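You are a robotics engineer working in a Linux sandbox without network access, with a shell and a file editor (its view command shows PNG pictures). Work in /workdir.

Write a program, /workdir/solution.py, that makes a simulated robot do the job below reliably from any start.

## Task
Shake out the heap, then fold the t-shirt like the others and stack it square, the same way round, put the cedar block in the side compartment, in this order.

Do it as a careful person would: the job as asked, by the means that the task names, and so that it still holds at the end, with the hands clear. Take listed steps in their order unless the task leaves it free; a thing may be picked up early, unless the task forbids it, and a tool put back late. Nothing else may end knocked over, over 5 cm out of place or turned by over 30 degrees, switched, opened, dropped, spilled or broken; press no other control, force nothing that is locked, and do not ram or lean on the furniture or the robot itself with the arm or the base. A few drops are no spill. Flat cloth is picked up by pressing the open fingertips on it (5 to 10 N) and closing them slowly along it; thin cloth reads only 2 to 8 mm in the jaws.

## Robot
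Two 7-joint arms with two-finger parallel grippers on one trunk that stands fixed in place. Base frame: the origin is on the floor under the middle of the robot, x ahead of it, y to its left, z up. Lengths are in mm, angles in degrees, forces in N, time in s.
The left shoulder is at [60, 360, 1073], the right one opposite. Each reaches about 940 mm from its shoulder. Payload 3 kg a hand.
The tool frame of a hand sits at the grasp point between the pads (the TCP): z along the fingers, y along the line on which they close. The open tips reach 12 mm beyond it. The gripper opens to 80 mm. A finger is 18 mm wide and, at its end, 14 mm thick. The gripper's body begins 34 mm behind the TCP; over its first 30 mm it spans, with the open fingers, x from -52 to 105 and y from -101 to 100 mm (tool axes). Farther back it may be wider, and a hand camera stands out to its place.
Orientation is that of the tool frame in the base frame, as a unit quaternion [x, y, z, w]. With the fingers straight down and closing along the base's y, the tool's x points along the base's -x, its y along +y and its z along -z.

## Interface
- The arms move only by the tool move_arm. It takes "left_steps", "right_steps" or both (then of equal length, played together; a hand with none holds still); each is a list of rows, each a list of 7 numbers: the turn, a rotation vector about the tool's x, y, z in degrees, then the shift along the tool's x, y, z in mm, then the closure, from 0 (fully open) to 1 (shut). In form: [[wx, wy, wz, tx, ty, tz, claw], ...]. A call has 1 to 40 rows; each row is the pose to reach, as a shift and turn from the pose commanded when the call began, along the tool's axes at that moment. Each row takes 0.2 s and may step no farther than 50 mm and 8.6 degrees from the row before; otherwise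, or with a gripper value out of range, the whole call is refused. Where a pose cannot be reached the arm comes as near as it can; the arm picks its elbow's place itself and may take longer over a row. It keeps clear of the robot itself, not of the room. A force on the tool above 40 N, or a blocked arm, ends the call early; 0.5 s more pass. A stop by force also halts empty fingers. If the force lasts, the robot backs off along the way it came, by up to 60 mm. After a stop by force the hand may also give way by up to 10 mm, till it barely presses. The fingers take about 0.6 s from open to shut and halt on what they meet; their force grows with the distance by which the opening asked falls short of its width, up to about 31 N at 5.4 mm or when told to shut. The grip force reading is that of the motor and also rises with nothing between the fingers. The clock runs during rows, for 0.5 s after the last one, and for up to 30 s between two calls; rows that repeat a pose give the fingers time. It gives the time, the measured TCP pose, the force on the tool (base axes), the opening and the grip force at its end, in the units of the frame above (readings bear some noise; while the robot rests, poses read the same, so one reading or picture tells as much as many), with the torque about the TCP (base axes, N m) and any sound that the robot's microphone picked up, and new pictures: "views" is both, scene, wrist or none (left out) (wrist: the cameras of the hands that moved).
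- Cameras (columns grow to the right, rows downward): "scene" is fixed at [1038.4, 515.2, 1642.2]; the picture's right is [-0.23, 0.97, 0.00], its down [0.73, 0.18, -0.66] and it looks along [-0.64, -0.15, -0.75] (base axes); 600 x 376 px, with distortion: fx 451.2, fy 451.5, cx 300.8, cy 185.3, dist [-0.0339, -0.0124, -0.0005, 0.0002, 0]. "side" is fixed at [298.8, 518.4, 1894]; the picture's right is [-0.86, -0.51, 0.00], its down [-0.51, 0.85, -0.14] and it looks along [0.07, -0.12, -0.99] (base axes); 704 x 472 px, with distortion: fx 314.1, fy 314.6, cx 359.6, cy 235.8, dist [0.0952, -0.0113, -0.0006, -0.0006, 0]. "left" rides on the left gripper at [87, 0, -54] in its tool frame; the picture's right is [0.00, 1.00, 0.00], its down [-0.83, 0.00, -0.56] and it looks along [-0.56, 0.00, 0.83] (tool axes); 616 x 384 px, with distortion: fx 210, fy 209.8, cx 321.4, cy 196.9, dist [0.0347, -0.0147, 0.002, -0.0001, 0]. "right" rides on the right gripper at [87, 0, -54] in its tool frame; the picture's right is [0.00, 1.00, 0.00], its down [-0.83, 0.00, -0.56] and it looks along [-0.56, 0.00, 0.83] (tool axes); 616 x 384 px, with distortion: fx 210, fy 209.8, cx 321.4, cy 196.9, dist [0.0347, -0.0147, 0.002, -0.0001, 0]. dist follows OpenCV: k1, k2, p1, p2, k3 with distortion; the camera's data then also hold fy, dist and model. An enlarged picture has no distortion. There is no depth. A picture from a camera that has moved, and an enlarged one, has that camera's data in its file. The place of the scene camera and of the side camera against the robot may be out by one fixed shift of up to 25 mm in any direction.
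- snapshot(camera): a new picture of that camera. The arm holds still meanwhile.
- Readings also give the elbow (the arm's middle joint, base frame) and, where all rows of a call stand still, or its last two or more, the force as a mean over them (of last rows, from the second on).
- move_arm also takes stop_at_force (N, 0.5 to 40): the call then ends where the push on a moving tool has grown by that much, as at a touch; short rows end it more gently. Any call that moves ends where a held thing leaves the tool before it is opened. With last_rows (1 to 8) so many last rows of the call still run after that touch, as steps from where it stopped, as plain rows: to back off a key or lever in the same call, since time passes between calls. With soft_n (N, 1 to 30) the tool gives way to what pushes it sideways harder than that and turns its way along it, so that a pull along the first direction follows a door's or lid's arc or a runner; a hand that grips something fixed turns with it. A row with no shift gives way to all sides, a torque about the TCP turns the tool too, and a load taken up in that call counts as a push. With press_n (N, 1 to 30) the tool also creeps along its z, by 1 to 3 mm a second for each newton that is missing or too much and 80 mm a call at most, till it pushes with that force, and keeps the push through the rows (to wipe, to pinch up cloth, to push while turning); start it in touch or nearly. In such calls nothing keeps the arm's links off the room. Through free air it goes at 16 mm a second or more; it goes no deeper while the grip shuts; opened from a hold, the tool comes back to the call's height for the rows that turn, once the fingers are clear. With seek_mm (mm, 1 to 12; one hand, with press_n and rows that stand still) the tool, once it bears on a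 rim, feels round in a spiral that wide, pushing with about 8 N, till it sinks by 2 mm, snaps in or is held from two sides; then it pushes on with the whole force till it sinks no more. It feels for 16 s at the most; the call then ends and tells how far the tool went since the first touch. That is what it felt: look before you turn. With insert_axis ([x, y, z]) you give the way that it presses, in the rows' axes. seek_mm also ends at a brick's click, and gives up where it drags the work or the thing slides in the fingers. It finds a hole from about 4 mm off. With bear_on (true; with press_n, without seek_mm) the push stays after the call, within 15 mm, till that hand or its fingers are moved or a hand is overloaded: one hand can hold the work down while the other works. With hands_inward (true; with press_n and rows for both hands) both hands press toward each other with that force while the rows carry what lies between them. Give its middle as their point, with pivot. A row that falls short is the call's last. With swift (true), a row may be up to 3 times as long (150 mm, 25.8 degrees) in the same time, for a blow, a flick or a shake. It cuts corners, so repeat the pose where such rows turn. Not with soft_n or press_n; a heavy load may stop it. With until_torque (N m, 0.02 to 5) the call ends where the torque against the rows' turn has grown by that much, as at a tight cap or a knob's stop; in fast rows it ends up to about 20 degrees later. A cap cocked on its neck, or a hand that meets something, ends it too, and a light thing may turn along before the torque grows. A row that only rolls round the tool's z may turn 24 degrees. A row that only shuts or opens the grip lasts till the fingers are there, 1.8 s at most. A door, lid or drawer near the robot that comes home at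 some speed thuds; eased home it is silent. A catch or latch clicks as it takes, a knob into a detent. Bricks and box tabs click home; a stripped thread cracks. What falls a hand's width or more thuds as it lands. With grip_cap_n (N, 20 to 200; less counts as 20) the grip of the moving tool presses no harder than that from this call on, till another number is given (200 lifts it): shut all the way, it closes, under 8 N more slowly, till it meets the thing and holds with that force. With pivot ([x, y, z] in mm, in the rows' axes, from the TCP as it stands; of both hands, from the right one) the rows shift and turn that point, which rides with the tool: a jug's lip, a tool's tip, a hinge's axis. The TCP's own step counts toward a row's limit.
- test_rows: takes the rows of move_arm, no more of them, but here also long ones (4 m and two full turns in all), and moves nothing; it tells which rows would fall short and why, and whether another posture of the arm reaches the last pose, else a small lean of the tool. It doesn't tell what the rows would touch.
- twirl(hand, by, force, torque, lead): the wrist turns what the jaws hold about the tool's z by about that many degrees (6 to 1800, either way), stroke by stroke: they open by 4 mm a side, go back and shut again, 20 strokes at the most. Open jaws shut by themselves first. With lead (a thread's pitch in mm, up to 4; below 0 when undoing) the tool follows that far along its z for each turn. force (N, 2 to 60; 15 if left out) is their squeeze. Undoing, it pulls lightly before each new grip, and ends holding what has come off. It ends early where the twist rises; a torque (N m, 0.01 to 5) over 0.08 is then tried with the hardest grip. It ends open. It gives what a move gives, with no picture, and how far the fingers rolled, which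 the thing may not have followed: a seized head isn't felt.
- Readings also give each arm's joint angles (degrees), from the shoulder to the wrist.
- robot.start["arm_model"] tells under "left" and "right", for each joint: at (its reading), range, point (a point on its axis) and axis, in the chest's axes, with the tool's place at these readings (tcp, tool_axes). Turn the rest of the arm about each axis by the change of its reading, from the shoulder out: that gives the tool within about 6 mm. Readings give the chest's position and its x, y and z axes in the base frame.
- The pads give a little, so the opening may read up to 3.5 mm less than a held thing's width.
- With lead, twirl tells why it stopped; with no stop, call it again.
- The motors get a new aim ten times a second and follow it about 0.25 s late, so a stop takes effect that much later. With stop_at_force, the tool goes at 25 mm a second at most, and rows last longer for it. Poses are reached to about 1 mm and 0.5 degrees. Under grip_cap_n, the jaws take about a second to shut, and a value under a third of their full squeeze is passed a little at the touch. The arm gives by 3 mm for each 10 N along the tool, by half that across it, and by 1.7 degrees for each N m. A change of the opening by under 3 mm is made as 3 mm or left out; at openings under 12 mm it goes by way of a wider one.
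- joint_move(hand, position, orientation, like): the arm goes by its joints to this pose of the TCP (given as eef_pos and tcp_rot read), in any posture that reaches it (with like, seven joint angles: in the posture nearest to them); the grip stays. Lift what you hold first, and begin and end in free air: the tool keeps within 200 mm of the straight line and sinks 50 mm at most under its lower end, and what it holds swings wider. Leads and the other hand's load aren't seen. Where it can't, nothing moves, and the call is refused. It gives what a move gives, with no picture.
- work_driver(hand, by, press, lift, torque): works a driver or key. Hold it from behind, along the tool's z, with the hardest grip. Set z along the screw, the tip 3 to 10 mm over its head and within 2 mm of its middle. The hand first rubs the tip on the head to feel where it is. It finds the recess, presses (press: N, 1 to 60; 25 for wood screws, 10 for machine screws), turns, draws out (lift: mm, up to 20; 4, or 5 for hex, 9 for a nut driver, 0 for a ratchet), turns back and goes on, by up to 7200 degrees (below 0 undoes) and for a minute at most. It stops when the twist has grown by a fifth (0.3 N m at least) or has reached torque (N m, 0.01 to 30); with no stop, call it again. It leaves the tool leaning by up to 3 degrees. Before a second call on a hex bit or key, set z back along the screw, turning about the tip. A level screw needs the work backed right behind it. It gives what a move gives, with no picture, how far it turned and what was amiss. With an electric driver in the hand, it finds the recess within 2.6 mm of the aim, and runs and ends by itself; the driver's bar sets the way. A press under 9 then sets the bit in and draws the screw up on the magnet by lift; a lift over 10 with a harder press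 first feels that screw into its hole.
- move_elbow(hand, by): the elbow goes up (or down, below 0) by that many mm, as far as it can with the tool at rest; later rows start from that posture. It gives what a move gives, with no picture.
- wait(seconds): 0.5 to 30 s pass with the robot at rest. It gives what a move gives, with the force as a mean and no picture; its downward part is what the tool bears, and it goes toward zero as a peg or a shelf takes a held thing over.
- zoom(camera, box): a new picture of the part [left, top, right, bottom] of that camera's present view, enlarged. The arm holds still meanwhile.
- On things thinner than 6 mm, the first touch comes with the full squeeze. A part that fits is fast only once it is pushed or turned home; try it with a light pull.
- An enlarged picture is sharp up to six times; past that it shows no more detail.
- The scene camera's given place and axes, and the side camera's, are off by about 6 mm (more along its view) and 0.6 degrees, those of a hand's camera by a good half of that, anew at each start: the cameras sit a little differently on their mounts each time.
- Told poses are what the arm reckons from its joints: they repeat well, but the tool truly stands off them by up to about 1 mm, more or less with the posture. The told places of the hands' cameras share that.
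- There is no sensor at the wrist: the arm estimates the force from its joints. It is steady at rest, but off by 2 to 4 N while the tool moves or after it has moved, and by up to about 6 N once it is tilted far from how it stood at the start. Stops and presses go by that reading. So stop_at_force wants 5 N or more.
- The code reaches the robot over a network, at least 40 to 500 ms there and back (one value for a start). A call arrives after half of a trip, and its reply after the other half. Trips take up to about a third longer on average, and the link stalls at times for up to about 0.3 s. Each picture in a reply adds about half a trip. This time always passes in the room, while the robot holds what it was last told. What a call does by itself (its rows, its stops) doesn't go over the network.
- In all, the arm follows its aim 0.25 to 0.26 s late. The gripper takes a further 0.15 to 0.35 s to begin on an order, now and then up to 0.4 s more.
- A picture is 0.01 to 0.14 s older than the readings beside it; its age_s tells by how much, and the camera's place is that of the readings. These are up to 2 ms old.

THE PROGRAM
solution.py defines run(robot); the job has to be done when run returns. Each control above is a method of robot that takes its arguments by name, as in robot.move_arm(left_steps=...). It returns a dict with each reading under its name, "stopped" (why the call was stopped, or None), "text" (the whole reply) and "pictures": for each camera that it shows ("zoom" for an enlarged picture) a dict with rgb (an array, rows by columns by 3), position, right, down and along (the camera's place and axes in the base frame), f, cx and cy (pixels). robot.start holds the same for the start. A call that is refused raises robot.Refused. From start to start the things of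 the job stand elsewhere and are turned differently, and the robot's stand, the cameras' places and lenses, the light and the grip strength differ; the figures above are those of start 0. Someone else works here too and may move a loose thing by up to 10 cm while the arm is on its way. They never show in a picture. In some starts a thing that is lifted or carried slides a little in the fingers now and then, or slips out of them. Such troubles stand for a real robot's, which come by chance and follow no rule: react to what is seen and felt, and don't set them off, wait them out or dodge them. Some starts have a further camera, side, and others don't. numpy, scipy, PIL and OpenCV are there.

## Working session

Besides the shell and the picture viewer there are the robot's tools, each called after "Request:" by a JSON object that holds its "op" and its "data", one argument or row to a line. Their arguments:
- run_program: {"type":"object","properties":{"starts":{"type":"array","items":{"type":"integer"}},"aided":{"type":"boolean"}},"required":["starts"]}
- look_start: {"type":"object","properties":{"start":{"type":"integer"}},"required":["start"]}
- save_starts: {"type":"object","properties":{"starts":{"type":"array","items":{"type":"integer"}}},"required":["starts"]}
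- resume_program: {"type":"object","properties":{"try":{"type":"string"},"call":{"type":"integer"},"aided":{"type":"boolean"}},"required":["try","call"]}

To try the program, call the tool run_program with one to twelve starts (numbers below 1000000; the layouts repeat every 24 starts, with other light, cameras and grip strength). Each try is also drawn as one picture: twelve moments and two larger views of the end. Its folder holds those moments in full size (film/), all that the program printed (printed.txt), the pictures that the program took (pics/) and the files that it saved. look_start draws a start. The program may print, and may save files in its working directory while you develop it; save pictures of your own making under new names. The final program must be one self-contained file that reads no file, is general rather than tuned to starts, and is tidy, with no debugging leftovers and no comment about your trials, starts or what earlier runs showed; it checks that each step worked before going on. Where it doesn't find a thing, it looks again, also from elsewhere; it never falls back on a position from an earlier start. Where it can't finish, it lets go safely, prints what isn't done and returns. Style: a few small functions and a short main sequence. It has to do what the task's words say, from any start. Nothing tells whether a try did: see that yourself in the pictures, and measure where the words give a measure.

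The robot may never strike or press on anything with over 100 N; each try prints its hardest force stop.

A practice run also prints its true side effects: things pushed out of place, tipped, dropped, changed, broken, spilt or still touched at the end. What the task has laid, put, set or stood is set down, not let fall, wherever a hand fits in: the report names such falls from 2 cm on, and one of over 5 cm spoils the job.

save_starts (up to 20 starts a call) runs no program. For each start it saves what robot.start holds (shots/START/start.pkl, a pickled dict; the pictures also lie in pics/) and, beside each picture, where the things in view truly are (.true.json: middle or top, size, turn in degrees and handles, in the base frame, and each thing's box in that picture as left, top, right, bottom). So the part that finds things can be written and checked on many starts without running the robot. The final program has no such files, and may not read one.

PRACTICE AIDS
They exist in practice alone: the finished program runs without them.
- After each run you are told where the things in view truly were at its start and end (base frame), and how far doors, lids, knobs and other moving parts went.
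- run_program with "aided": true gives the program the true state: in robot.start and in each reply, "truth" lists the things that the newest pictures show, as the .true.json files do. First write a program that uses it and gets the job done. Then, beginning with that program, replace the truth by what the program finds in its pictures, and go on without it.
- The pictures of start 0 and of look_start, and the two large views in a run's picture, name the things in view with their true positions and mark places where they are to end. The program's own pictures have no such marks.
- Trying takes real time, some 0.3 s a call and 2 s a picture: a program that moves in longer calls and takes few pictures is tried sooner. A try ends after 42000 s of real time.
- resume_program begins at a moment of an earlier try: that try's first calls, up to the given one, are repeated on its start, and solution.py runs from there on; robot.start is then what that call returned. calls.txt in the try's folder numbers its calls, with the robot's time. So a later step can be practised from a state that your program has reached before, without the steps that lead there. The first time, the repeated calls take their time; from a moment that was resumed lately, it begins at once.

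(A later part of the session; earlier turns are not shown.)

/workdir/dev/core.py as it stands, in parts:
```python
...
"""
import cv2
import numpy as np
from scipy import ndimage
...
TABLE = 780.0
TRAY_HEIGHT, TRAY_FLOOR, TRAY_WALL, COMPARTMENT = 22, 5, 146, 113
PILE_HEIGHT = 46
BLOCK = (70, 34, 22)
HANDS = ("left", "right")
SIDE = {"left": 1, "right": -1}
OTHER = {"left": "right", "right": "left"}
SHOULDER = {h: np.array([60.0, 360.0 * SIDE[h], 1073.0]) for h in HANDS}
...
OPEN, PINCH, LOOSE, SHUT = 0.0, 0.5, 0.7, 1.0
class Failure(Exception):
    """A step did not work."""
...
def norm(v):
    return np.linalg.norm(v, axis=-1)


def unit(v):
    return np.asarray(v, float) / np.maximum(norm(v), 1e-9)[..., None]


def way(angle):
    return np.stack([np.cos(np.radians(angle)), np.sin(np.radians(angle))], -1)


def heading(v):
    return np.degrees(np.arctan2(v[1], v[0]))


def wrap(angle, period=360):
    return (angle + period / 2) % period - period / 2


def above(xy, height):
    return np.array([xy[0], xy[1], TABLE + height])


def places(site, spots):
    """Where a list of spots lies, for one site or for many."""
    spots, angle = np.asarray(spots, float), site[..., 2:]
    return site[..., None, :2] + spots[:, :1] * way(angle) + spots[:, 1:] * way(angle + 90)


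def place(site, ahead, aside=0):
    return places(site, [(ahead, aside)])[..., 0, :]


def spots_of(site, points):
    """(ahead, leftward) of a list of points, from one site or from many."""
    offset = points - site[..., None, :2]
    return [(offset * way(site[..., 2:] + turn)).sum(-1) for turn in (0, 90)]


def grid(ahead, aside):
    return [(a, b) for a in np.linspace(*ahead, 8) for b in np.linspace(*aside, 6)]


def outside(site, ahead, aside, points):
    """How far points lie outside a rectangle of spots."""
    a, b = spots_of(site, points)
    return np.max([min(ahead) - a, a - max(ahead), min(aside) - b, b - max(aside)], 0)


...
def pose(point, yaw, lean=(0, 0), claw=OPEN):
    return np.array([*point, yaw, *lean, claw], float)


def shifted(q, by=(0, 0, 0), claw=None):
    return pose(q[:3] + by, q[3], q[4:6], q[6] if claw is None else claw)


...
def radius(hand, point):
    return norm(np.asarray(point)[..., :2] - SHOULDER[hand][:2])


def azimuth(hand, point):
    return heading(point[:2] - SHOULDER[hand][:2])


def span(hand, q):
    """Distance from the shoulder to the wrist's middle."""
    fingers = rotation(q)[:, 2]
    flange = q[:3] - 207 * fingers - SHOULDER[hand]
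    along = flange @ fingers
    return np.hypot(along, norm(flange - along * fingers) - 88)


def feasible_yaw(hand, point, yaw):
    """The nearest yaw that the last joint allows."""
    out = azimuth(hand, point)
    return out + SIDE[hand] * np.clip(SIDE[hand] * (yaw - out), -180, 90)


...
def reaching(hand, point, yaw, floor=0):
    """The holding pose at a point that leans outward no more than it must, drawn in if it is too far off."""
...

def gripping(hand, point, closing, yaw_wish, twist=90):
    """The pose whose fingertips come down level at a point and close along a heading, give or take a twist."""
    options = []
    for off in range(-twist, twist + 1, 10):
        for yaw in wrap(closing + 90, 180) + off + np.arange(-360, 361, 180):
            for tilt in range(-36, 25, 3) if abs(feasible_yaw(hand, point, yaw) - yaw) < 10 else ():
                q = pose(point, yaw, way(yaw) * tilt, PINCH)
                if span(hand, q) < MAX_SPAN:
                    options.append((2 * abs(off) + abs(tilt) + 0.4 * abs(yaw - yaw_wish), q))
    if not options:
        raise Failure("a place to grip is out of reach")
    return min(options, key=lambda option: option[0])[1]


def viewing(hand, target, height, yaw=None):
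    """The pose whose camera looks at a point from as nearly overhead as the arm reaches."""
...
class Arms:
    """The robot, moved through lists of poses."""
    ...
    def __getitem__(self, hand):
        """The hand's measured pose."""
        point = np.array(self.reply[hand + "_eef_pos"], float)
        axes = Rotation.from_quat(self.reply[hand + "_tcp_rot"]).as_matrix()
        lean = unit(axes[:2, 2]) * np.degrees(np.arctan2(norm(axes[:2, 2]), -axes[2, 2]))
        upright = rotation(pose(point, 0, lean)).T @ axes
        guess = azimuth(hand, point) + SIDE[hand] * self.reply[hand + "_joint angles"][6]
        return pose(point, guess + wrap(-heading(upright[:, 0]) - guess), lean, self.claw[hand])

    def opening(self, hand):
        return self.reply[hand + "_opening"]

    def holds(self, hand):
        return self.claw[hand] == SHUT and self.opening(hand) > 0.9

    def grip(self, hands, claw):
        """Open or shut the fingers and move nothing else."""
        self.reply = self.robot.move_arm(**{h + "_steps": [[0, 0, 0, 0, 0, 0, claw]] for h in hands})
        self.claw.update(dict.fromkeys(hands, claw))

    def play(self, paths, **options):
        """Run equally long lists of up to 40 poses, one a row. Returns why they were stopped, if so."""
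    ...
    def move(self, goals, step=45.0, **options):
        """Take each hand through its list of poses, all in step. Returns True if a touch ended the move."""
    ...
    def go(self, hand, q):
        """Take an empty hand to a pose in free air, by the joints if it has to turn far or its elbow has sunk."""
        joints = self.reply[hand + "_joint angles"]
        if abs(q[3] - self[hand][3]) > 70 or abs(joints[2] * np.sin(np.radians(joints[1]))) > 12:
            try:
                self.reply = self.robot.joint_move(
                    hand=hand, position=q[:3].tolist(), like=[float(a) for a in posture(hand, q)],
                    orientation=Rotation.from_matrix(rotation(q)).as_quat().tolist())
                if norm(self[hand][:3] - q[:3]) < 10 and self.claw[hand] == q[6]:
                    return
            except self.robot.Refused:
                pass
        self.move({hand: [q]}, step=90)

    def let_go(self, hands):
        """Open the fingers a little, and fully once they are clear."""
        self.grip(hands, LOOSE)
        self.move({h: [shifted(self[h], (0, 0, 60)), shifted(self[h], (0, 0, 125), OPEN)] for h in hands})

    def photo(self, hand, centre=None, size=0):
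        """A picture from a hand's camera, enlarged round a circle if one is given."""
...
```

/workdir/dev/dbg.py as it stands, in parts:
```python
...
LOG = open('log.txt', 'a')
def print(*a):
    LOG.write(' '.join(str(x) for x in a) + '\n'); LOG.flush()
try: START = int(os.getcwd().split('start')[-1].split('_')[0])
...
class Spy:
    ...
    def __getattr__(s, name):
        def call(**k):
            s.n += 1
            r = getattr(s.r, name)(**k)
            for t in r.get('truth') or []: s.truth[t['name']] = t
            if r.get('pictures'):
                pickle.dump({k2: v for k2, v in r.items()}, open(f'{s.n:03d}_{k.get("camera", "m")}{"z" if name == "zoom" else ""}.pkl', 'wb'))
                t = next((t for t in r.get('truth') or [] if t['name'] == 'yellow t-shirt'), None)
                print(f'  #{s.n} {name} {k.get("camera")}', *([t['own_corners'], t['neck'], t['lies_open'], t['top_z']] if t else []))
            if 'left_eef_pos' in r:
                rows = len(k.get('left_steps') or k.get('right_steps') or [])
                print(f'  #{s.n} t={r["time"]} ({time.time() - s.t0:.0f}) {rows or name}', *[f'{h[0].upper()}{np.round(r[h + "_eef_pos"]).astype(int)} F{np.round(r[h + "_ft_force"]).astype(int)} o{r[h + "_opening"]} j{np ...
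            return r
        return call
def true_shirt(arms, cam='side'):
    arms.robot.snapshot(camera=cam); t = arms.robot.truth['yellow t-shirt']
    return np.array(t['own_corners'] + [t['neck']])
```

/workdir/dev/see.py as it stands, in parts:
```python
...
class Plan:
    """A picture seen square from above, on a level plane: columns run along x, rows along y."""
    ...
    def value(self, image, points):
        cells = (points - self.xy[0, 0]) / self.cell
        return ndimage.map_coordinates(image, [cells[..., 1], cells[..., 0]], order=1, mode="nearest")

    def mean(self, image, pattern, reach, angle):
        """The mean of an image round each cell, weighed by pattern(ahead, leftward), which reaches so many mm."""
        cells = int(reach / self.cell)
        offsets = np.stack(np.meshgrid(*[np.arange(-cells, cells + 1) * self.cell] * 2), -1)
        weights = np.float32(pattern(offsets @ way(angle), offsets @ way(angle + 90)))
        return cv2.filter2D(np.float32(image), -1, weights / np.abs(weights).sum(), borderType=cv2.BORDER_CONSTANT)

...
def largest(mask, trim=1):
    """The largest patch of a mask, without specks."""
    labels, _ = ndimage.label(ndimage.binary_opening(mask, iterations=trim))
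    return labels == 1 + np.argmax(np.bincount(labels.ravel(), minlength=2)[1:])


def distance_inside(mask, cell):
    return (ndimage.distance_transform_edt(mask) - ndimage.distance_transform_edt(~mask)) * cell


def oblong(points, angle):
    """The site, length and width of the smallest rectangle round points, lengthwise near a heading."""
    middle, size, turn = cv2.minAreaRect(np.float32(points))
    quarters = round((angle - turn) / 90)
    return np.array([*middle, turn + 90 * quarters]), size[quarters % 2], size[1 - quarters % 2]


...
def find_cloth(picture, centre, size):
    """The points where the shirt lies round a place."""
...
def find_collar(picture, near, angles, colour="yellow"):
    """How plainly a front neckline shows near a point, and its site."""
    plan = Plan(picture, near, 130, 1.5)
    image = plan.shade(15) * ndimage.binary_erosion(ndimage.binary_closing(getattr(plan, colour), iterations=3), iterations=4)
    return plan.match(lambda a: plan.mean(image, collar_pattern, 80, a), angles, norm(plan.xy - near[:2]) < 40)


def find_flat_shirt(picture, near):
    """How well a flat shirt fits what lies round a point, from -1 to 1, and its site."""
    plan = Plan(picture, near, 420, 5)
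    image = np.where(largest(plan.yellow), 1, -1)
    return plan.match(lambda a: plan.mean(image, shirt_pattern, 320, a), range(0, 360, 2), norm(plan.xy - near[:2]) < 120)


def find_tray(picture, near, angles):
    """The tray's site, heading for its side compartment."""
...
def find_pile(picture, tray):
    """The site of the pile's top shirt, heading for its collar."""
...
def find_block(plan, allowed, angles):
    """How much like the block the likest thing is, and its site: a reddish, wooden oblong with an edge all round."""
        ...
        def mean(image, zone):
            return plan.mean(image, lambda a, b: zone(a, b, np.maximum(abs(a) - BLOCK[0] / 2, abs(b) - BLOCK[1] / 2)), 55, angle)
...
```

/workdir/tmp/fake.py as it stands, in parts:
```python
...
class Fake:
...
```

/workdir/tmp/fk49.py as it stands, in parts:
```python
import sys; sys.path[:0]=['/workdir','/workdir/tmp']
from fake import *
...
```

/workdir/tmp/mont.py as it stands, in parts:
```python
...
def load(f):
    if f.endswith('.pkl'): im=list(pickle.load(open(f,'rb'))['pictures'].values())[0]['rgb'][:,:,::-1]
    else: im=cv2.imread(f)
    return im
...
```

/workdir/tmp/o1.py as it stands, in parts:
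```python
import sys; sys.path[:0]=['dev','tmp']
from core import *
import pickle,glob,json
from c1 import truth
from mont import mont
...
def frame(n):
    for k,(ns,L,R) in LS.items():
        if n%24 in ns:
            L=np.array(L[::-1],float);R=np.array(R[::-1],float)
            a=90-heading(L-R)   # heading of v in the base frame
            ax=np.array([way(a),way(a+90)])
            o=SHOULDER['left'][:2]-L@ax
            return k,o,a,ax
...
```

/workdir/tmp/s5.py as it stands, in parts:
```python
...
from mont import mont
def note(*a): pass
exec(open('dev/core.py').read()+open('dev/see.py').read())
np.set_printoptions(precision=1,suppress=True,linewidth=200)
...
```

```bash
cd /workdir; cat > dev/job.py <<'E'


# ---------------------------------------------------------------- the table

class Bench:
    """What is known of the table and the things on it, and the arms that work there."""

    def __init__(self, arms):
        self.arms = arms
        self.rest = {h: viewing(h, above((640, 400 * SIDE[h]), 0), 480, 0) for h in HANDS}
        self.pictures = []
        self.survey(self.rest)
        self.survey({"left": pose(self.rest["left"][:3], 85, 5 * way(85)), "right": viewing("right", above((680, 0), 0), 480, 0)})
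        pile = self.patch("red")
        hand = nearest_hand(pile)
        self.rest[hand] = viewing(hand, above(pile, 0), 440)
        self.survey(self.rest)
        picture = arms.photo(hand, above(pile, TRAY_HEIGHT), 260)
        self.home = self.tray = find_tray(picture, pile, range(0, 360, 3))
        pile = find_pile(picture, self.tray)
        self.pile_spot, self.pile_turn = np.ravel(spots_of(self.tray, pile[None, :2])), wrap(pile[2] - self.tray[2])
        self.shirt = self.patch("yellow")
        self.block = self.likeliest_block()
        self.map_room()
        note("bench", self.home, pile, self.shirt, self.block)

    def survey(self, poses):
        """Take a picture from each pose and work out anew where the table top lies and where it is bare."""
        self.arms.move({h: [q] for h, q in poses.items()}, step=100)
        self.pictures += [self.arms.photo(h) for h in poses]
        self.plans = [Plan(picture, above((500, 100), 0), (700, 1200), 4) for picture in self.pictures]
        self.plan = self.plans[0]
        bare = np.zeros_like(self.plan.seen)
        for plan in self.plans:
            wood = plan.wood & (plan.edges() < 0.017)
            if wood.any():
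                bare |= ndimage.binary_opening(wood & (plan.rgb[..., 0] > 0.6 * np.percentile(plan.rgb[wood, 0], 80)), iterations=2)
        self.bare = largest(bare)
        hull = cv2.convexHull(cv2.findNonZero(np.uint8(self.bare)))
        self.top = cv2.fillConvexPoly(np.zeros(bare.shape, np.uint8), hull, 1) > 0
        self.inland = distance_inside(self.top, self.plan.cell)

    def patch(self, colour):
        """The middle of the largest patch of a colour on the table within reach."""
        near = (self.inland > -100) & (np.minimum(*(radius(h, self.plan.xy) for h in HANDS)) < 950)
        patches = [largest(getattr(plan, colour) & near, 6) for plan in self.plans]
        patches = [self.plan.xy[p].mean(0) for p in patches if p.sum() > max(0.6 * max(map(np.sum, patches)), 600)]
        if not patches:
            raise Failure(f"no {colour} shirt is to be seen")
        return np.median(patches, 0)

    def likeliest_block(self):
        finds = []
        for picture in self.pictures:
            plan = Plan(picture, above((600, 100), BLOCK[2]), (400, 800), 3.5)
            allowed = (self.depth(plan.xy) > 10) & (norm(plan.xy - picture["position"][:2]) < 550)
            finds.append(find_block(plan, allowed & (outside(self.tray, (-165, 165), (-165, 165), plan.xy) > 0), range(0, 180, 10)))
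        note("blocks", *[(round(float(s), 2), site) for s, site in finds])
        return max(finds, key=lambda find: sum(max(s, 0) for s, site in finds if norm(site[:2] - find[1][:2]) < 25) + find[0])[1]

    def map_room(self):
        """How far each place is from the things that stay; the heap and the tray do not count."""
        xy = self.plan.xy
        heap = np.sum([plan.yellow for plan in self.plans], 0) >= 0.5 * np.maximum(np.sum([plan.seen for plan in self.plans], 0), 1)
        heap = ndimage.binary_dilation(largest(heap & (norm(xy - self.shirt) < 250)), iterations=6)
        taken = (self.inland > 12) & ~self.bare & ~heap & (outside(self.home, (-150, 150), (-150, 150), xy) > 30)
        taken = ndimage.binary_opening(taken) | (outside(self.block, (-35, 35), (-17, 17), xy) < 4)
        self.clear = distance_inside(~taken, self.plan.cell)

    def depth(self, points):
        """How far points lie inside the table's edge."""
        return self.plan.value(self.inland, points)

    def room(self, points, tray=True):
        """How far points lie from other things."""
        room = self.plan.value(self.clear, points)
        return np.minimum(room, outside(self.home, (-150, 150), (-150, 150), points)) if tray else room

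    def pile(self, tray):
        return np.concatenate([place(tray, *self.pile_spot), tray[..., 2:] + self.pile_turn], -1)

    def withdraw(self, hand):
        if not self.arms.holds(hand) and norm(self.arms[hand][:3] - self.rest[hand][:3]) > 20:
            self.arms.go(hand, self.rest[hand])

    def look(self, point, size, height, hand=None):
        """An enlarged picture of a circle round a point, from above. Returns it and the hand that took it."""
        hand = hand or min(HANDS, key=lambda h: norm(self.rest[h][:2] - point[:2]))
        self.withdraw(OTHER[hand])
        self.arms.go(hand, viewing(hand, above(point, height), max(300, 1.7 * size)))
        return self.arms.photo(hand, above(point, height), size), hand


def nearest_hand(point):
    return min(HANDS, key=lambda h: radius(h, point))


# ---------------------------------------------------------------- choosing where to work

def best_sites(margins, count=1):
    """The sites that keep all of margins(*sites) widest, and the narrowest margin."""
    random = np.random.default_rng(0)
    sites = random.uniform([250, -800, -180], [950, 900, 180], (4000 * count ** 2, count, 3))
    for spread in 0.8 ** np.arange(16):
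        narrowest = np.array([m.reshape(len(sites), -1).min(1) for m in margins(*sites.swapaxes(0, 1))])
        order = np.argsort(np.logaddexp.reduce(-narrowest / 12, 0))[:80]
        best, margin = sites[order[0]], narrowest[:, order[0]]
        sites = np.vstack([sites[order], np.repeat(sites[order], 12, 0) + random.normal(size=(960, count, 3)) * spread * [60, 60, 20]])
    note("site", best.ravel(), np.round(margin).astype(int))
    return margin.min(), *best


def reach(hand, points, limit, least=380):
    return np.minimum(limit - radius(hand, points), radius(hand, points) - least)


def apart(left, right):
    """How far each of two hands at these points keeps to its own side of the other's arm."""
    margins = []
    for hand, own, other in (("left", left, right), ("right", right, left)):
        out, offset = unit(own - SHOULDER[hand][:2]), other - own
        margins.append(SIDE[hand] * (offset[..., 0] * out[..., 1] - offset[..., 1] * out[..., 0])
                       + np.maximum((offset * out).sum(-1), 0))
    return np.minimum(*margins)


def plan_trail(bench, holder, taker, hang, low):
    """Where one hand can draw the shirt out, for a hand to take its trailing tip."""
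    run = hang - low + 30

    def margins(site):
        tip, end = places(site, [(10, 0), (50 if low > 100 else 130, 0)]), place(site, run)
        yield from (reach(holder, site[..., :2], 900), reach(holder, end, 900 if low > 100 else 855), reach(taker, tip, 810))
        yield from (bench.room(places(site, grid((-20, run), (-70, 70)))), bench.depth(tip) - 50)
        yield bench.depth(end) + (60 if low > 100 else -30)
        yield norm(places(site, [(0, 0), (run, 0)]) - bench.rest[OTHER[holder]][:2]) - 260
        if low > 100:
            yield apart(tip[..., 0, :], end) - 120
    return best_sites(margins)


def plan_spread(bench, side, gap, run, cloth, pinches):
    """Where both hands can lay the shirt down along a site, the left one on the given side of it."""
    def margins(site):
        tracks = {h: places(site, [(0, side * SIDE[h] * gap / 2), (run, side * SIDE[h] * gap / 2)]) for h in HANDS}
        yield from (reach(h, tracks[h], np.array([915, 900 if run < 300 else 865])) for h in HANDS)
        yield from (apart(*tracks.values()) - 120, bench.room(places(site, cloth)), bench.depth(places(site, cloth)) + 60)
        for hand, spot in pinches.items():
            yield from (reach(hand, place(site, *spot), 810), bench.depth(place(site, *spot)) - 35)
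    return best_sites(margins)


def plan_strip(bench, side):
    """Where to fold the strip, with its held edge on the given side, and where the tray must be to take it."""
    hand, strip_area, tray_area = nearest_hand(bench.home), ((-190, 215), (-95, 95)), ((-150, 165), (-150, 150))

    def margins(strip, tray):
        strip_points, tray_points = places(strip, grid(*strip_area)), places(tray, grid(*tray_area))
        yield from (bench.room(strip_points), bench.depth(place(strip, -60)), bench.room(tray_points, tray=False))
        yield from (bench.depth(tray[..., :2]) - 70, 3 * (60 - abs(wrap(tray[..., 2] - bench.home[2]))))
        yield reach(hand, place(tray, TRAY_WALL), 770, 320)
        yield np.maximum(outside(strip, *strip_area, tray_points).min(-1), outside(tray, *tray_area, strip_points).min(-1)) - 5
        folding = {h: places(strip, [(10 + 185 * SIDE[h], 85 * side), (10 + 185 * SIDE[h], -95 * side)]) for h in HANDS}
        lifting = {h: place(strip, 0, 75 * SIDE[h]) for h in HANDS}
        laying = {h: places(bench.pile(tray), [(-105, 75 * SIDE[h]), (105, 75 * SIDE[h])]) for h in HANDS}
        for h in HANDS:
            yield from (reach(h, folding[h], np.array([865, 905])), reach(h, laying[h], np.array([875, 920])))
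            yield from (reach(h, lifting[h], 810), bench.depth(lifting[h]) - 30)
        yield from (apart(*folding.values()) - 90, apart(*lifting.values()) - 30, apart(*laying.values()) - 30)
    return best_sites(margins, 2)


# ---------------------------------------------------------------- handling cloth

def pinch(arms, poses):
    """Press the open fingertips on cloth and close them along it."""
    for hand, q in poses.items():
        arms.go(hand, shifted(q, (0, 0, 110)))
    for push in (6, 9):
        arms.move({h: [q] for h, q in poses.items()}, step=32)
        claws = [PINCH, *np.linspace(PINCH, SHUT, 6), SHUT]
        arms.play({h: [shifted(arms[h], (*way(q[3]) * 0.6 * (row % 2), 0), claw) for row, claw in enumerate(claws)]
                   for h, q in poses.items()}, press_n=push)
        poses = {h: q for h, q in poses.items() if not arms.holds(h)}
        if not poses:
            return
        arms.move({h: [shifted(q, (0, 0, 15))] * 3 for h, q in poses.items()})
    raise Failure("the fingers caught no cloth")


def check_hold(arms, hands):
    if not all(arms.holds(h) for h in hands):
        raise Failure("the shirt slipped from the fingers")


def shake(arms, hands):
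    arms.move({h: [shifted(arms[h], (0, 0, -90 * low)) for low in (1, 1, 0, 0) * 2] for h in hands}, step=100)
    check_hold(arms, hands)


def held_line(arms):
    """The middle between the hands, the heading from the right one to the left one, and their distance."""
    left, right = arms["left"][:3], arms["right"][:3]
    return (left + right)[:2] / 2, heading(left - right), norm(left - right)


def carry(arms, stops, across, gap, floor=0, **options):
    """Move both hands through (middle, height) stops, a gap apart along the heading `across`."""
    here, now, _ = held_line(arms)
    turn = wrap(across - now)
    height = (arms["left"][2] + arms["right"][2]) / 2 - TABLE
    shares = np.linspace(0, 1, int(abs(turn) / 20) + 2)[1:]
    stops = ([(here + s * (stops[0][0] - here), height + s * (stops[0][1] - height), s * turn) for s in shares]
             + [(middle, height, turn) for middle, height in stops[1:]])
    goals = {h: [] for h in HANDS}
    for middle, height, turned in stops:
        for _ in range(3):
            points = {h: above(middle + SIDE[h] * way(now + turned) * gap / 2, height) for h in HANDS}
            poses = {h: reaching(h, points[h], arms[h][3] + turned, floor) for h in HANDS}
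            middle = middle + sum(poses[h][:2] - points[h][:2] for h in HANDS)
        for h in HANDS:
            goals[h].append(poses[h])
    arms.move(goals, **options)
    check_hold(arms, HANDS)


def hang_out(arms, middle, across, height, longest):
    """Raise what both hands hold, bring it over a place, pull it taut and shake it. Returns the hands' gap."""
    here, now, gap = held_line(arms)
    carry(arms, [(here, height)], now, gap - 15)
    carry(arms, [(middle, height)], across, gap - 15)
    carry(arms, [(middle, height)], across, longest, stop_at_force=7)
    note("taut", round(gap), round(held_line(arms)[2]))
    gap = held_line(arms)[2] - 8
    carry(arms, [(middle, height)], across, gap)
    shake(arms, HANDS)
    return gap


def lay_down(arms, site, side, longest, hang, low):
    """Shake the shirt between both hands and lay it down along a site, its lower edge first."""
    across = site[2] + 90 * side
    gap = hang_out(arms, place(site, (hang - low) / 2), across, hang + 105, longest)
    carry(arms, [(site[:2], hang + 10)] + [(site[:2], hang)] * 2 + [(place(site, hang - low), low)], across, gap, step=35)


def trail(arms, hand, site, hang, low):
    """Lift the shirt with one hand, shake it, and draw it out along a site so that its lowest tip trails."""
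    start, end = site[:2], place(site, hang - low + 30)
    arms.move({hand: [reaching(hand, above(arms[hand], 570), arms[hand][3])]})
    shake(arms, [hand])
    yaw = azimuth(hand, start)
    arms.move({hand: [reaching(hand, above(start, height), yaw) for height in (540, hang, hang)]})
    arms.move({hand: [reaching(hand, above(end, low), yaw)]}, step=35)
    check_hold(arms, [hand])


def take_edge(bench, hand, near, outward, lane=200):
    """Pinch the shirt just inside its outermost point along a heading, within a lane through a point."""
    picture, _ = bench.look(near, 200, 8, hand)
    points = find_cloth(picture, above(near, 8), 300)
    bench.shirt = points.mean(0)
    ahead, aside = spots_of(np.array([*near, outward]), points)
    tip = points[np.argmax(ahead - 2 * np.maximum(abs(aside) - lane, 0))]
    point = points[norm(points - tip) < 28].mean(0)
    note("tip", hand, tip, point)
    out = azimuth(hand, point)
    pinch(bench.arms, {hand: gripping(hand, above(point, 24), out + 90, out)})


def grab_heap(bench, hand):
    """Take hold of the shirt near its middle, however it lies. Returns how far down it may hang."""
    arms = bench.arms
    for _ in range(4):
        picture, _ = bench.look(bench.shirt, 300, 25, hand)
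        points = find_cloth(picture, above(bench.shirt, 25), 420)
        before, bench.shirt = bench.shirt, points[np.argmin(norm(points - points.mean(0)))]
        out = azimuth(hand, bench.shirt)
        q = shifted(gripping(hand, above(bench.shirt, 42), out + 90, out), claw=OPEN)
        arms.go(hand, shifted(q, (0, 0, 100)))
        if norm(before - bench.shirt) > 150:
            continue
        arms.move({hand: [shifted(q, (0, 0, 40))]})
        arms.move({hand: [q]}, stop_at_force=8)
        arms.grip([hand], SHUT)
        if not arms.holds(hand):
            arms.grip([hand], PINCH)
            pinch(arms, {hand: shifted(arms[hand], (0, 0, -10))})
        return min(norm(points - bench.shirt).max() + 170, 500)
    raise Failure("the shirt does not stay where it is seen")


def take_trailing_tip(bench, holder, hang):
    """Lay down what one hand holds, and take its lowest tip with the right hand."""
    _, site = plan_trail(bench, holder, "right", hang, 30)
    bench.withdraw(OTHER[holder])
    trail(bench.arms, holder, site, hang, 30)
    bench.arms.let_go([holder])
    bench.shirt = place(site, hang / 2)
    take_edge(bench, "right", place(site, 110), site[2] + 180)


# ---------------------------------------------------------------- the steps of the job

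def take_corner(bench):
    """From any heap, get a corner of the shirt into the right hand."""
    hand = "right" if radius("right", bench.shirt) < 800 else nearest_hand(bench.shirt)
    take_trailing_tip(bench, hand, grab_heap(bench, hand))


def spread(bench):
    """From a hem corner in the right hand, go by the far sleeve to the near shoulder, and lay the shirt flat."""
    arms = bench.arms
    _, site = plan_trail(bench, "right", "left", 500, 210)
    bench.withdraw("left")
    trail(arms, "right", site, 500, 210)
    take_edge(bench, "left", place(site, 50), site[2] + 180)

    plans = {side: plan_spread(bench, side, 470, 200, grid((10, 120), (-110 * side, 90 * side)) + grid((120, 210), (-130 * side, 220 * side)),
                               {"left": (45, 30 * side)}) for side in (1, -1)}
    side = max(plans, key=lambda s: plans[s][0])
    site = plans[side][1]
    lay_down(arms, site, side, 520, 325, 125)
    arms.let_go(["left"])
    take_edge(bench, "left", place(site, 80, 25 * side), site[2] + 180, lane=8)

    _, site = plan_spread(bench, -1, 385, 350, grid((50, 350), (-205, 200)) + grid((0, 50), (-190, -50)),
                          {"left": (285, -190), "right": (285, 175)})
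    lay_down(arms, site, -1, 460, 372, 22)
    arms.let_go(["left"])
    bench.shirt = place(site, 195)
    picture, _ = bench.look(bench.shirt, 290, 6, "left")
    fit, shirt = find_flat_shirt(picture, above(bench.shirt, 6))
    plain, collar = find_collar(arms.photo("left", above(place(shirt, 175), 6), 110), above(place(shirt, 195), 6), shirt[2] + np.arange(-20, 21, 4))
    note("flat", round(fit, 2), shirt, round(plain, 3), collar, "wanted", wrap(site[2] - 90))
    return fit, shirt, plain, collar


def shake_out(bench):
    """Lay the shirt flat, whatever it takes. Returns the site of its neck and whether its front is up."""
    arms = bench.arms
    for _ in range(4):
        if not arms.holds("right"):
            take_corner(bench)
        fit, shirt, plain, collar = spread(bench)
        by_hem = spots_of(shirt, arms["right"][None, :2])[0][0] < 0
        if fit > 0.66 and by_hem and norm(arms["right"][:2] - place(shirt, -200, 150)) < 130:
            arms.let_go(["right"])
            face_up = plain > 0.026
            return np.array([*(collar[:2] if face_up else place(shirt, 195)), shirt[2]]), face_up
        if not by_hem:
            take_trailing_tip(bench, "right", 500)
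    raise Failure("the shirt would not lie flat")


def fold_sides(bench, neck, face_up):
    """Lift the flat shirt along a line beside the collar, and lay it down with both sides folded under."""
    arms, side = bench.arms, 1 if face_up else -1
    _, strip, tray = plan_strip(bench, side)
    picture, _ = bench.look(bench.shirt, 290, 6, "left")
    points = find_cloth(picture, above(bench.shirt, 6), 400)
    ahead, aside = spots_of(neck, points)
    ahead = ahead[abs(aside - PINCH_LINE) < 8]
    if len(ahead) == 0 or np.ptp(ahead) < 320:
        raise Failure("the shirt does not lie flat")
    ends = {"left": place(neck, ahead.max() - 14, PINCH_LINE), "right": place(neck, ahead.min() + 18, PINCH_LINE)}
    turn = wrap(strip[2] - neck[2])
    pinch(arms, {h: gripping(h, above(ends[h], 24), neck[2] + 90, azimuth(h, ends[h]) - 45 * SIDE[h] - turn / 2) for h in HANDS})
    middle = place(strip, 10, STRIP_WIDTH / 2 * side)
    gap = hang_out(arms, place(strip, 10), strip[2], 440, held_line(arms)[2] + 30)
    inward = way(strip[2] - 90 * side)
    carry(arms, [(middle + inward * (2 * STRIP_WIDTH - 335), 345)] * 3
          + [(middle + inward * (STRIP_WIDTH + 15), STRIP_WIDTH - 10), (middle, 20)], strip[2], gap, step=30)
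    arms.let_go(HANDS)
    bench.shirt = strip[:2]
    return strip, tray


def inspect_strip(bench, strip):
    """The two points at which to lift the strip for its last fold, and the heading of its collar."""
    picture, hand = bench.look(strip, 250, 12)
    points = find_cloth(picture, above(strip, 12), 330)
    site, length, width = oblong(points, strip[2])
    ahead, aside = spots_of(site, points)
    plain, collar = find_collar(bench.arms.photo(hand, above(place(site, ahead.max() - 35), 12), 110),
                                above(place(site, ahead.max() - 15), 12), site[2] + np.arange(-20, 21, 4))
    edges = np.array([np.percentile(aside[abs(ahead - a) < 12], (0.5, 99.5)) for a in ahead.max() - np.array([45, 100, 160, FOLD_LINE, 280, 340])])
    note("strip", site, round(length), round(width), "collar", round(plain, 3), np.ravel(spots_of(site, collar[None, :2])), wrap(collar[2] - site[2]), np.round(edges.T).astype(int).tolist())
    return {h: place(site, ahead.max() - FOLD_LINE, edges[3][int(h == "left")] - 12 * SIDE[h]) for h in HANDS}, site[2]


def slide_tray(bench, goal, slack):
    """Take the tray by the outer wall of its side compartment and slide it to a site."""
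    arms, hand = bench.arms, nearest_hand(bench.home)
    for attempt in range(4):
        picture, _ = bench.look(bench.tray, 250, TRAY_HEIGHT, hand)
        bench.tray = tray = find_tray(picture, bench.tray, bench.tray[2] + np.arange(-45, 46, 3))
        turn = wrap(goal[2] - tray[2])
        if norm(tray[:2] - goal[:2]) < slack and abs(turn) < slack / 3:
            return picture
        if attempt == 3:
            raise Failure("the tray does not go where it is pushed")
        walls = [above(place(site, TRAY_WALL), 21) for site in (tray, goal)]
        start = gripping(hand, walls[0], tray[2], azimuth(hand, walls[0]) - 45 * SIDE[hand] - turn / 2, twist=0)
        end = gripping(hand, walls[1], goal[2], start[3] + turn, twist=0)
        for q, site in ((start, tray), (end, goal)):
            q[4:6] -= 12 * way(site[2])
        arms.go(hand, shifted(start, (0, 0, 110)))
        arms.move({hand: [shifted(start, (0, 0, 25))]})
        if not arms.move({hand: [start]}, stop_at_force=10):
            arms.grip([hand], SHUT)
        if arms.holds(hand):
            arms.move({hand: [shifted(end, claw=SHUT)]}, step=25)
            bench.tray = goal
        arms.let_go([hand])


def fold_onto_pile(bench, points, along, pile):
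    """Lift the strip by its middle and lay it on the pile, the hem half under the collar half."""
    arms = bench.arms
    poses = {h: gripping(h, above(points[h], 25), along, azimuth(h, points[h]) + wrap(along - 90 * SIDE[h] - azimuth(h, points[h]), 360), twist=20) for h in HANDS}
    pinch(arms, poses)
    here, now, gap = held_line(arms)
    top = PILE_HEIGHT + FOLD_LINE
    carry(arms, [(here + 15 * way(along), 120), (here + 15 * way(along), top + 40)], now, gap, step=30)
    carry(arms, [(place(pile, 105), top + 30)] * 3, pile[2] + 90, gap, step=30)
    carry(arms, [(place(pile, 105), top + 12)] * 2 + [(place(pile, -104), PILE_HEIGHT + 27)], pile[2] + 90, gap, TRAY_HEIGHT, step=25)
    arms.let_go(HANDS)
    bench.shirt = pile[:2]


def inspect_stack(bench, pile):
    level = PILE_HEIGHT + 12
    picture, hand = bench.look(pile, 190, level)
    points = find_cloth(picture, above(pile, level), 260)
    site, length, width = oblong(points, pile[2])
    ahead, aside = spots_of(pile, points)
    plain, collar = find_collar(bench.arms.photo(hand, above(place(pile, 75), level), 110), above(place(pile, 95), level), pile[2] + np.arange(-20, 21, 4))
    note("stack", np.round([ahead.min(), ahead.max(), aside.min(), aside.max()]), round(length), round(width), round(wrap(site[2] - pile[2])), "fill", round(len(points) * 4 / length / width, 2),
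         "collar", round(plain, 3), np.ravel(spots_of(pile, collar[None, :2])), wrap(collar[2] - pile[2]))


def locate_block(bench, hand, height, yaw=None):
    """The block's site from one look at where it was, or None."""
    near = above(bench.block, BLOCK[2])
    bench.arms.go(hand, viewing(hand, near, height, yaw))
    plan = Plan(bench.arms.photo(hand, near, 0.5 * height), near, 0.6 * height, 1.5)
    score, site = find_block(plan, bench.depth(plan.xy) > 0, range(0, 180, 3))
    note("block", round(score, 2), site)
    return site if score > 0.3 else None


def move_block(bench, hand, goal, floor):
    """Take the block by its ends and set it down at a site."""
    arms = bench.arms
    yaw = gripping(hand, above(bench.block, 18), bench.block[2], azimuth(hand, bench.block) - 45 * SIDE[hand], twist=0)[3]
    views = [locate_block(bench, hand, 200, turn) for turn in (max(yaw - 180, yaw + 180, key=lambda y: -abs(feasible_yaw(hand, bench.block, y) - y)), yaw)]
    if any(view is None for view in views) or norm(views[0][:2] - views[1][:2]) > 20:
        raise Failure("the block has moved")
    bench.block = np.array([*(views[0][:2] + views[1][:2]) / 2, views[1][2] + wrap(views[0][2] - views[1][2], 180) / 2])
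    q = shifted(gripping(hand, above(bench.block, 18), bench.block[2], yaw, twist=0), claw=OPEN)
    arms.move({hand: [shifted(q, (0, 0, 70)), shifted(q, (0, 0, 20))]})
    if arms.move({hand: [q]}, stop_at_force=7):
        raise Failure("a finger came down on the block")
    arms.grip([hand], SHUT)
    if abs(arms.opening(hand) - BLOCK[0]) > 5:
        raise Failure("the block is not between the fingers")
    end = shifted(gripping(hand, above(goal, floor + 16), goal[2], goal[2] + bench.pile_turn * 0 + 90, twist=0), claw=SHUT)
    arms.move({hand: [shifted(q, (0, 0, 42), SHUT), shifted(end, (0, 0, 44 - floor)), shifted(end, (0, 0, 28))]})
    arms.move({hand: [end]}, stop_at_force=6)
    if arms[hand][2] > end[2] + 9:
        raise Failure("the block met something on its way down")
    arms.grip([hand], OPEN)
    arms.move({hand: [shifted(arms[hand], (0, 0, 130))]})
    bench.block = goal


def stow_block(bench):
    arms = bench.arms
    for _ in range(6):
        goal = min((np.array([*place(bench.tray, COMPARTMENT, aside), bench.tray[2] + 90]) for aside in (-60, 60)),
                   key=lambda site: norm(site[:2]))
        hand = min(HANDS, key=lambda h: max(radius(h, bench.block), radius(h, goal)))
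        floor = TRAY_FLOOR
        if radius(hand, bench.block) > 770:
            hand, floor = nearest_hand(bench.block), 0
            _, goal = best_sites(lambda site: [bench.room(site[..., None, :2]) - 60, bench.depth(site[..., :2]) - 50,
                                               *(reach(h, site[..., :2], 760) for h in HANDS)])
            goal[2] = azimuth(OTHER[hand], goal) + 90
        bench.withdraw(OTHER[hand])
        site = locate_block(bench, hand, 320)
        if site is None:
            bench.pictures = []
            bench.survey(bench.rest)
            bench.block = bench.likeliest_block()
            continue
        moved, bench.block = norm(site[:2] - bench.block[:2]) > 30, site
        if outside(bench.tray, (COMPARTMENT - 16, COMPARTMENT + 16), (-110, 110), site[None, :2])[0] < 0:
            return
        if moved:
            continue
        try:
            move_block(bench, hand, goal, floor)
        except Failure as failure:
            note("FAIL", failure)
            if arms.holds(hand) or arms[hand][2] > TABLE + 45:
                bench.block = arms[hand][:3]
            arms.grip([hand], OPEN)
            arms.move({hand: [shifted(arms[hand], (0, 0, 130))]})
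    raise Failure("the block would not go into the side compartment")


PINCH_LINE, STRIP_WIDTH, FOLD_LINE = 86, 172, 218


def run(robot):
    robot = Spy(robot)  # dev
    try:
        bench = Bench(Arms(robot))
        strip, tray = fold_sides(bench, *shake_out(bench))
        points, along = inspect_strip(bench, strip)
        pile = find_pile(slide_tray(bench, tray, 20), bench.tray)
        fold_onto_pile(bench, points, along, pile)
        inspect_stack(bench, pile)
        slide_tray(bench, bench.home, 15)
        stow_block(bench)
        for hand in HANDS:
            bench.withdraw(hand)
    except Exception:
        note(traceback.format_exc())
E
```

```text
(no output)
```

```bash
cd /workdir; python - <<'E'
s=open('dev/core.py').read()
s=s.replace('''def gripping(hand, point, closing, yaw_wish, twist=90):''','''def gripping(hand, point, closing, yaw_wish, twist=90, tilts=range(-36, 25, 3)):''')
s=s.replace('''for tilt in range(-36, 25, 3) if abs(feasible_yaw(hand, point, yaw) - yaw) < 10 else ():''','''for tilt in tilts if abs(feasible_yaw(hand, point, yaw) - yaw) < 10 else ():''')
s=s.replace("0.4 * abs(yaw - yaw_wish)","0.4 * abs(wrap(yaw - yaw_wish))")
open('dev/core.py','w').write(s)
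s=open('dev/job.py').read()
s=s.replace('''        self.survey(self.rest)
        picture =''','''        self.survey(self.rest)
        pile = self.patch("red")
        picture =''')
s=s.replace('''        self.arms.go(hand, viewing(hand, above(point, height), max(300, 1.7 * size)))
''','''        with suppress(Failure):
            self.arms.go(hand, viewing(hand, above(point, height), max(300, 1.7 * size)))
''')
s=s.replace("azimuth(h, points[h]) + wrap(along - 90 * SIDE[h] - azimuth(h, points[h]), 360)","along - 90 * SIDE[h]")
a=s.index('def move_block'); b=s.index('PINCH_LINE, STRIP')
s=s[:a]+'''def block_poses(hand, block, goal, floor):
    """Poses that take the block by its ends and set it down, leaning alike: away from the right of the goal site."""
    for tilt in (-18, 18):
        with suppress(Failure):
            yaw = goal[2] + 90 * np.sign(tilt)
            end = gripping(hand, above(goal, floor + 17), goal[2], yaw, 0, [tilt])
            start = gripping(hand, above(block, 19), block[2], end[3], 0, [tilt])
            if abs(wrap(end[3] - yaw)) < 1:
                return shifted(start, claw=OPEN), shifted(end, claw=SHUT)
    raise Failure("the block is out of reach")


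def move_block(bench, hand, goal, floor):
    """Carry the block to a site. Two looks from opposite sides cancel the camera's error."""
    arms = bench.arms
    yaw = block_poses(hand, bench.block, goal, floor)[0][3]
    opposite = min(yaw - 180, yaw + 180, key=lambda y: abs(feasible_yaw(hand, bench.block, y) - y))
    first, second = (locate_block(bench, hand, 210, y) for y in (opposite, yaw))
    if norm(first[:2] - second[:2]) > 20:
        raise Failure("the block has moved")
    bench.block = second + np.array([*(first - second)[:2], wrap(first[2] - second[2], 180)]) / 2
    start, end = block_poses(hand, bench.block, goal, floor)
    arms.move({hand: [shifted(start, (0, 0, 70)), shifted(start, (0, 0, 20))]})
    if arms.move({hand: [start]}, stop_at_force=7):
        raise Failure("a finger came down on the block")
    arms.grip([hand], SHUT)
    if abs(arms.opening(hand) - BLOCK[0]) > 5:
        raise Failure("the block is not between the fingers")
    arms.move({hand: [shifted(start, (0, 0, 42), SHUT), shifted(end, (0, 0, 44 - floor)), shifted(end, (0, 0, 28))]})
    arms.move({hand: [end]}, stop_at_force=6)
    if arms[hand][2] > end[2] + 9:
        raise Failure("the block met something on its way down")


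def block_route(bench):
    """The hand, goal and floor height for the block's next move: into the compartment, or else nearer to it."""
    goals = sorted((np.array([*place(bench.tray, COMPARTMENT + 3, aside), bench.tray[2] + 90]) for aside in (-60, 60)),
                   key=lambda site: norm(site[:2]))
    for hand in sorted(HANDS, key=lambda h: radius(h, goals[0])):
        with suppress(Failure):
            block_poses(hand, bench.block, goals[0], TRAY_FLOOR)
            return hand, goals[0], TRAY_FLOOR
    _, goal = best_sites(lambda site: [bench.room(site[..., :2]) - 60, bench.depth(site[..., :2]) - 50,
                                       *(reach(h, site[..., :2], 760) for h in HANDS)])
    hand = nearest_hand(bench.block)
    return hand, np.array([*goal[:2], azimuth(hand, goal) + 90]), 0


def stow_block(bench):
    arms = bench.arms
    for _ in range(8):
        hand, goal, floor = block_route(bench)
        bench.withdraw(OTHER[hand])
        before = bench.block
        try:
            bench.block = locate_block(bench, hand, 320)
        except Failure:
            bench.pictures = []
            bench.survey(bench.rest)
            bench.block = bench.likeliest_block()
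            continue
        if outside(bench.tray, (COMPARTMENT - 18, COMPARTMENT + 18), (-115, 115), bench.block[None, :2])[0] < 0:
            return
        if norm(bench.block[:2] - before[:2]) < 30:
            try:
                move_block(bench, hand, goal, floor)
            except Failure as failure:
                note("FAIL", failure)
            if arms.claw[hand] == SHUT:
                bench.block = np.array([*arms[hand][:2], arms[hand][3] + 90])
            arms.grip([hand], OPEN)
            arms.move({hand: [shifted(arms[hand], (0, 0, 130))]})
    raise Failure("the block would not go into the side compartment")


'''+s[b:]
s=s.replace('''    """The block's site from one look at where it was, or None."""''','''    """The block's site from one look at where it was."""''').replace('''    return site if score > 0.3 else None''','''    if score < 0.3:
        raise Failure("the block is not where it was")
    return site''')
open('dev/job.py','w').write(s)
s=open('dev/core.py').read().replace('import cv2\n','from contextlib import suppress\n\nimport cv2\n',1); open('dev/core.py','w').write(s)
s=open('dev/dbg.py').read().replace("def print(*a):","def note(*a):").replace("print(f'","note(f'")
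s=s[:s.index('def true_shirt')]
s=s.replace("' '.join(str(x) for x in a)","' '.join(str(x) for x in a).replace('np.float32','').replace('np.float64','').replace('array','')")
s=s.replace("*([t['own_corners'], t['neck'], t['lies_open'], t['top_z']] if t else [])","*([np.int32(t['own_corners']).tolist(), np.int32(t['neck']), t['lies_open'], t['top_z']] if t else [])")
s=s.replace("r['stopped'] or '', *[l for l in r['text'].split('\\n') if 'short' in l or 'thud' in l or 'sound' in l]","(r['stopped'] or '')[:110], *[l[:160] for l in r['text'].splitlines() if 'short' in l or 'thud' in l or 'sound' in l]")
open('dev/dbg.py','w').write(s)
E
cat > build.sh <<'E'
cd /workdir; cat dev/core.py dev/see.py dev/dbg.py dev/job.py $1 > solution.py
E
cat > tmp/fk2.py <<'E'
import sys,os; sys.path[:0]=['/workdir','/workdir/tmp']
os.chdir('/workdir/tmp/w')
from fake import *
import glob,traceback,time
import solution as S
from solution import *
def pic(n,k): return list(pickle.load(open(sorted(glob.glob(f'/workdir/runs/012_start{n}/{k:03d}_*.pkl'))[0],'rb'))['pictures'].values())[0]
class F(Fake):
    def __init__(s,n):
        st=pickle.load(open(f'/workdir/shots/{n%24}/start.pkl','rb')); Fake.__init__(s,st,None); s.q=[pic(n,k) for k in(2,3,2,3,5,3,7,8,9)]; s.worst=[0,999,0,0]; s.big=False
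    def nxt(s): return s.q.pop(0) if len(s.q)>1 else s.q[0]
    def snapshot(s,camera): return dict(pictures={camera:s.nxt()})
    def zoom(s,camera,box): return dict(pictures={'zoom':s.nxt()})
    def move_arm(s,**k):
        r=Fake.move_arm(s,**k); r['stopped']=None
        if s.big:
            for h in HANDS:
                if s.st[h+'_opening']<5: s.st[h+'_opening']=r[h+'_opening']=70
        if len(s.q)==1:
          A=s.arms; old=A.reply; A.reply=r
          s.worst=[max(s.worst[0],*[span(h,A[h]) for h in HANDS]),min(s.worst[1],norm(A['left'][:3]-A['right'][:3])),min(s.worst[2],*[r[h+'_joint angles'][6] for h in HANDS]),max(s.worst[3],*[r[h+'_joint angles'][6] for h in HANDS])]; A.reply=old
        return r
out=[]
S.note=lambda *a: out.append(' '.join(str(x) for x in a))
real={k:getattr(S,k) for k in('find_tray','find_pile','carry')}
from o1 import frame
for n in map(int,sys.argv[1:]):
    out.clear(); t0=time.time()
    for k,v in real.items(): setattr(S,k,v)
    R=F(n); R.arms=arms=Arms(R); b=Bench(arms); st={}; t1=time.time()-t0
    k,o,a,ax=frame(n)
    def note(*x):
        if x[0]=='site':
            s=x[1].reshape(-1,3); out.append('  '+' '.join(str(np.int32([*((q[:2]-o)@ax.T)[::-1],wrap(q[2]-a)])) for q in s)+f' {x[2].min()} {x[2].clip(-99,99)}')
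    S.note=note
    def rect(site,a,b): return places(site,np.stack(np.meshgrid(np.arange(*a,2.),np.arange(*b,2.)),-1).reshape(-1,2))
    def take_edge(bench,hand,near,outward,lane=200):
        bench.look(near,200,8,hand); p=near+way(outward)*25; o_=azimuth(hand,p); pinch(arms,{hand:gripping(hand,above(p,24),o_+90,o_)})
    S.take_edge=take_edge
    def carry(arms,stops,across,gap,*a,**k):
        if 'stop_at_force' in k: gap={520:475,460:385}.get(gap,gap-25)
        real['carry'](arms,stops,across,gap,*a,**k)
    S.carry=carry
    def flat(p,near):
        m,ac,g=held_line(arms); st['shirt']=np.array([*near[:2],st['across']]); return .8,st['shirt']
    ld=S.lay_down if not hasattr(S,'ld0') else S.ld0; S.ld0=ld
    def lay(arms,site,side,*a): st['across']=site[2]+90*side; ld(arms,site,side,*a)
    S.lay_down=lay; S.find_flat_shirt=flat; S.find_collar=lambda p,near,ang,*a:(.05,np.array([*near[:2],np.mean(ang)]))
    S.find_cloth=lambda p,c,s: rect(st['strip'],(-190,215),(-86,86)) if 'strip' in st else rect(st['shirt'],(-200,200),(-150,150)) if 'shirt' in st else rect(np.array([*b.shirt,0]),(-105,105),(-105,105))
    S.find_tray=lambda p,near,ang: near; S.find_pile=lambda p,t: b.pile(t); S.locate_block=lambda b,h,H,yaw=None:(arms.go(h,viewing(h,above(b.block,22),H,yaw)),b.block)[1]
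    try:
        strip,tray=fold_sides(b,*shake_out(b)); st['strip']=strip
        pts,al=inspect_strip(b,strip); slide_tray(b,tray,20); fold_onto_pile(b,pts,al,b.pile(tray)); slide_tray(b,b.home,15); R.big=True; r=block_route(b); stow_block(b)
    except Exception: out.append(traceback.format_exc()[-700:]); r=[0,0,0]
    print(n,k,'sim',round(R.t),'cpu',round(t1),round(time.time()-t0),'worst',np.int32(R.worst),r[0],r[2]); print('\n'.join(x for x in out if x[0] in ' T' or 'Error' in x or 'Failure' in x))
E
sh build.sh; sed -i 's/^from core import \*/exec(open("\/workdir\/dev\/core.py").read())/; s/^from c1 import truth/#/' tmp/o1.py; python tmp/fk2.py 97 104 96 98
```

```text
97 A sim 195 cpu 11 15 worst [ 699  144 -139   88] left 5
  [-328  145  -97] 67 [99 99 97 67 85 75 99]
  [287 122 -61] 61 [99 99 94 61 81 99 94 99]
  [226 124 -38] 111 [99 99 99 99 99 99 99]
  [ 34 283 131] 89 [97 99 99 89 99 99 99]
  [ 14 398 144] 27 [45 99 99 27 65 99 99 99 38]
  [ 99 265  34] [ 415  115 -109] 34 [34 99 99 49 88 96 36 54 46 99 99 99 37 49 99 99 99 77]
104 B sim 206 cpu 10 14 worst [ 700  144 -130   67] left 5
  [-314  128  -92] 61 [99 73 99 61 75 82 99]
  [-317  134  -94] 64 [99 67 99 64 84 99 99 99]
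  [198 113 -28] 82 [99 99 99 82 99 99 99]
  [119 260 178] 75 [99 99 99 75 99 99 99]
  [ 95 378 164] 28 [99 37 99 28 52 99 99 37 30]
  [  5 115  38] [-393  101  -94] -5 [-5 77 15 36 99 33 45 99 99 30 48 99 17 22 99 57 99 99]Traceback (most recent call last):
  File "/workdir/tmp/fk2.py", line 30, in <module>
    R=F(n); R.arms=arms=Arms(R); b=Bench(arms); st={}; t1=time.time()-t0
                                   ~~~~~^^^^^^
  File "/workdir/solution.py", line 483, in __init__
    pile = self.patch("red")
  File "/workdir/solution.py", line 519, in patch
    raise Failure(f"no {colour} shirt is to be seen")
solution.Failure: no red shirt is to be seen
```

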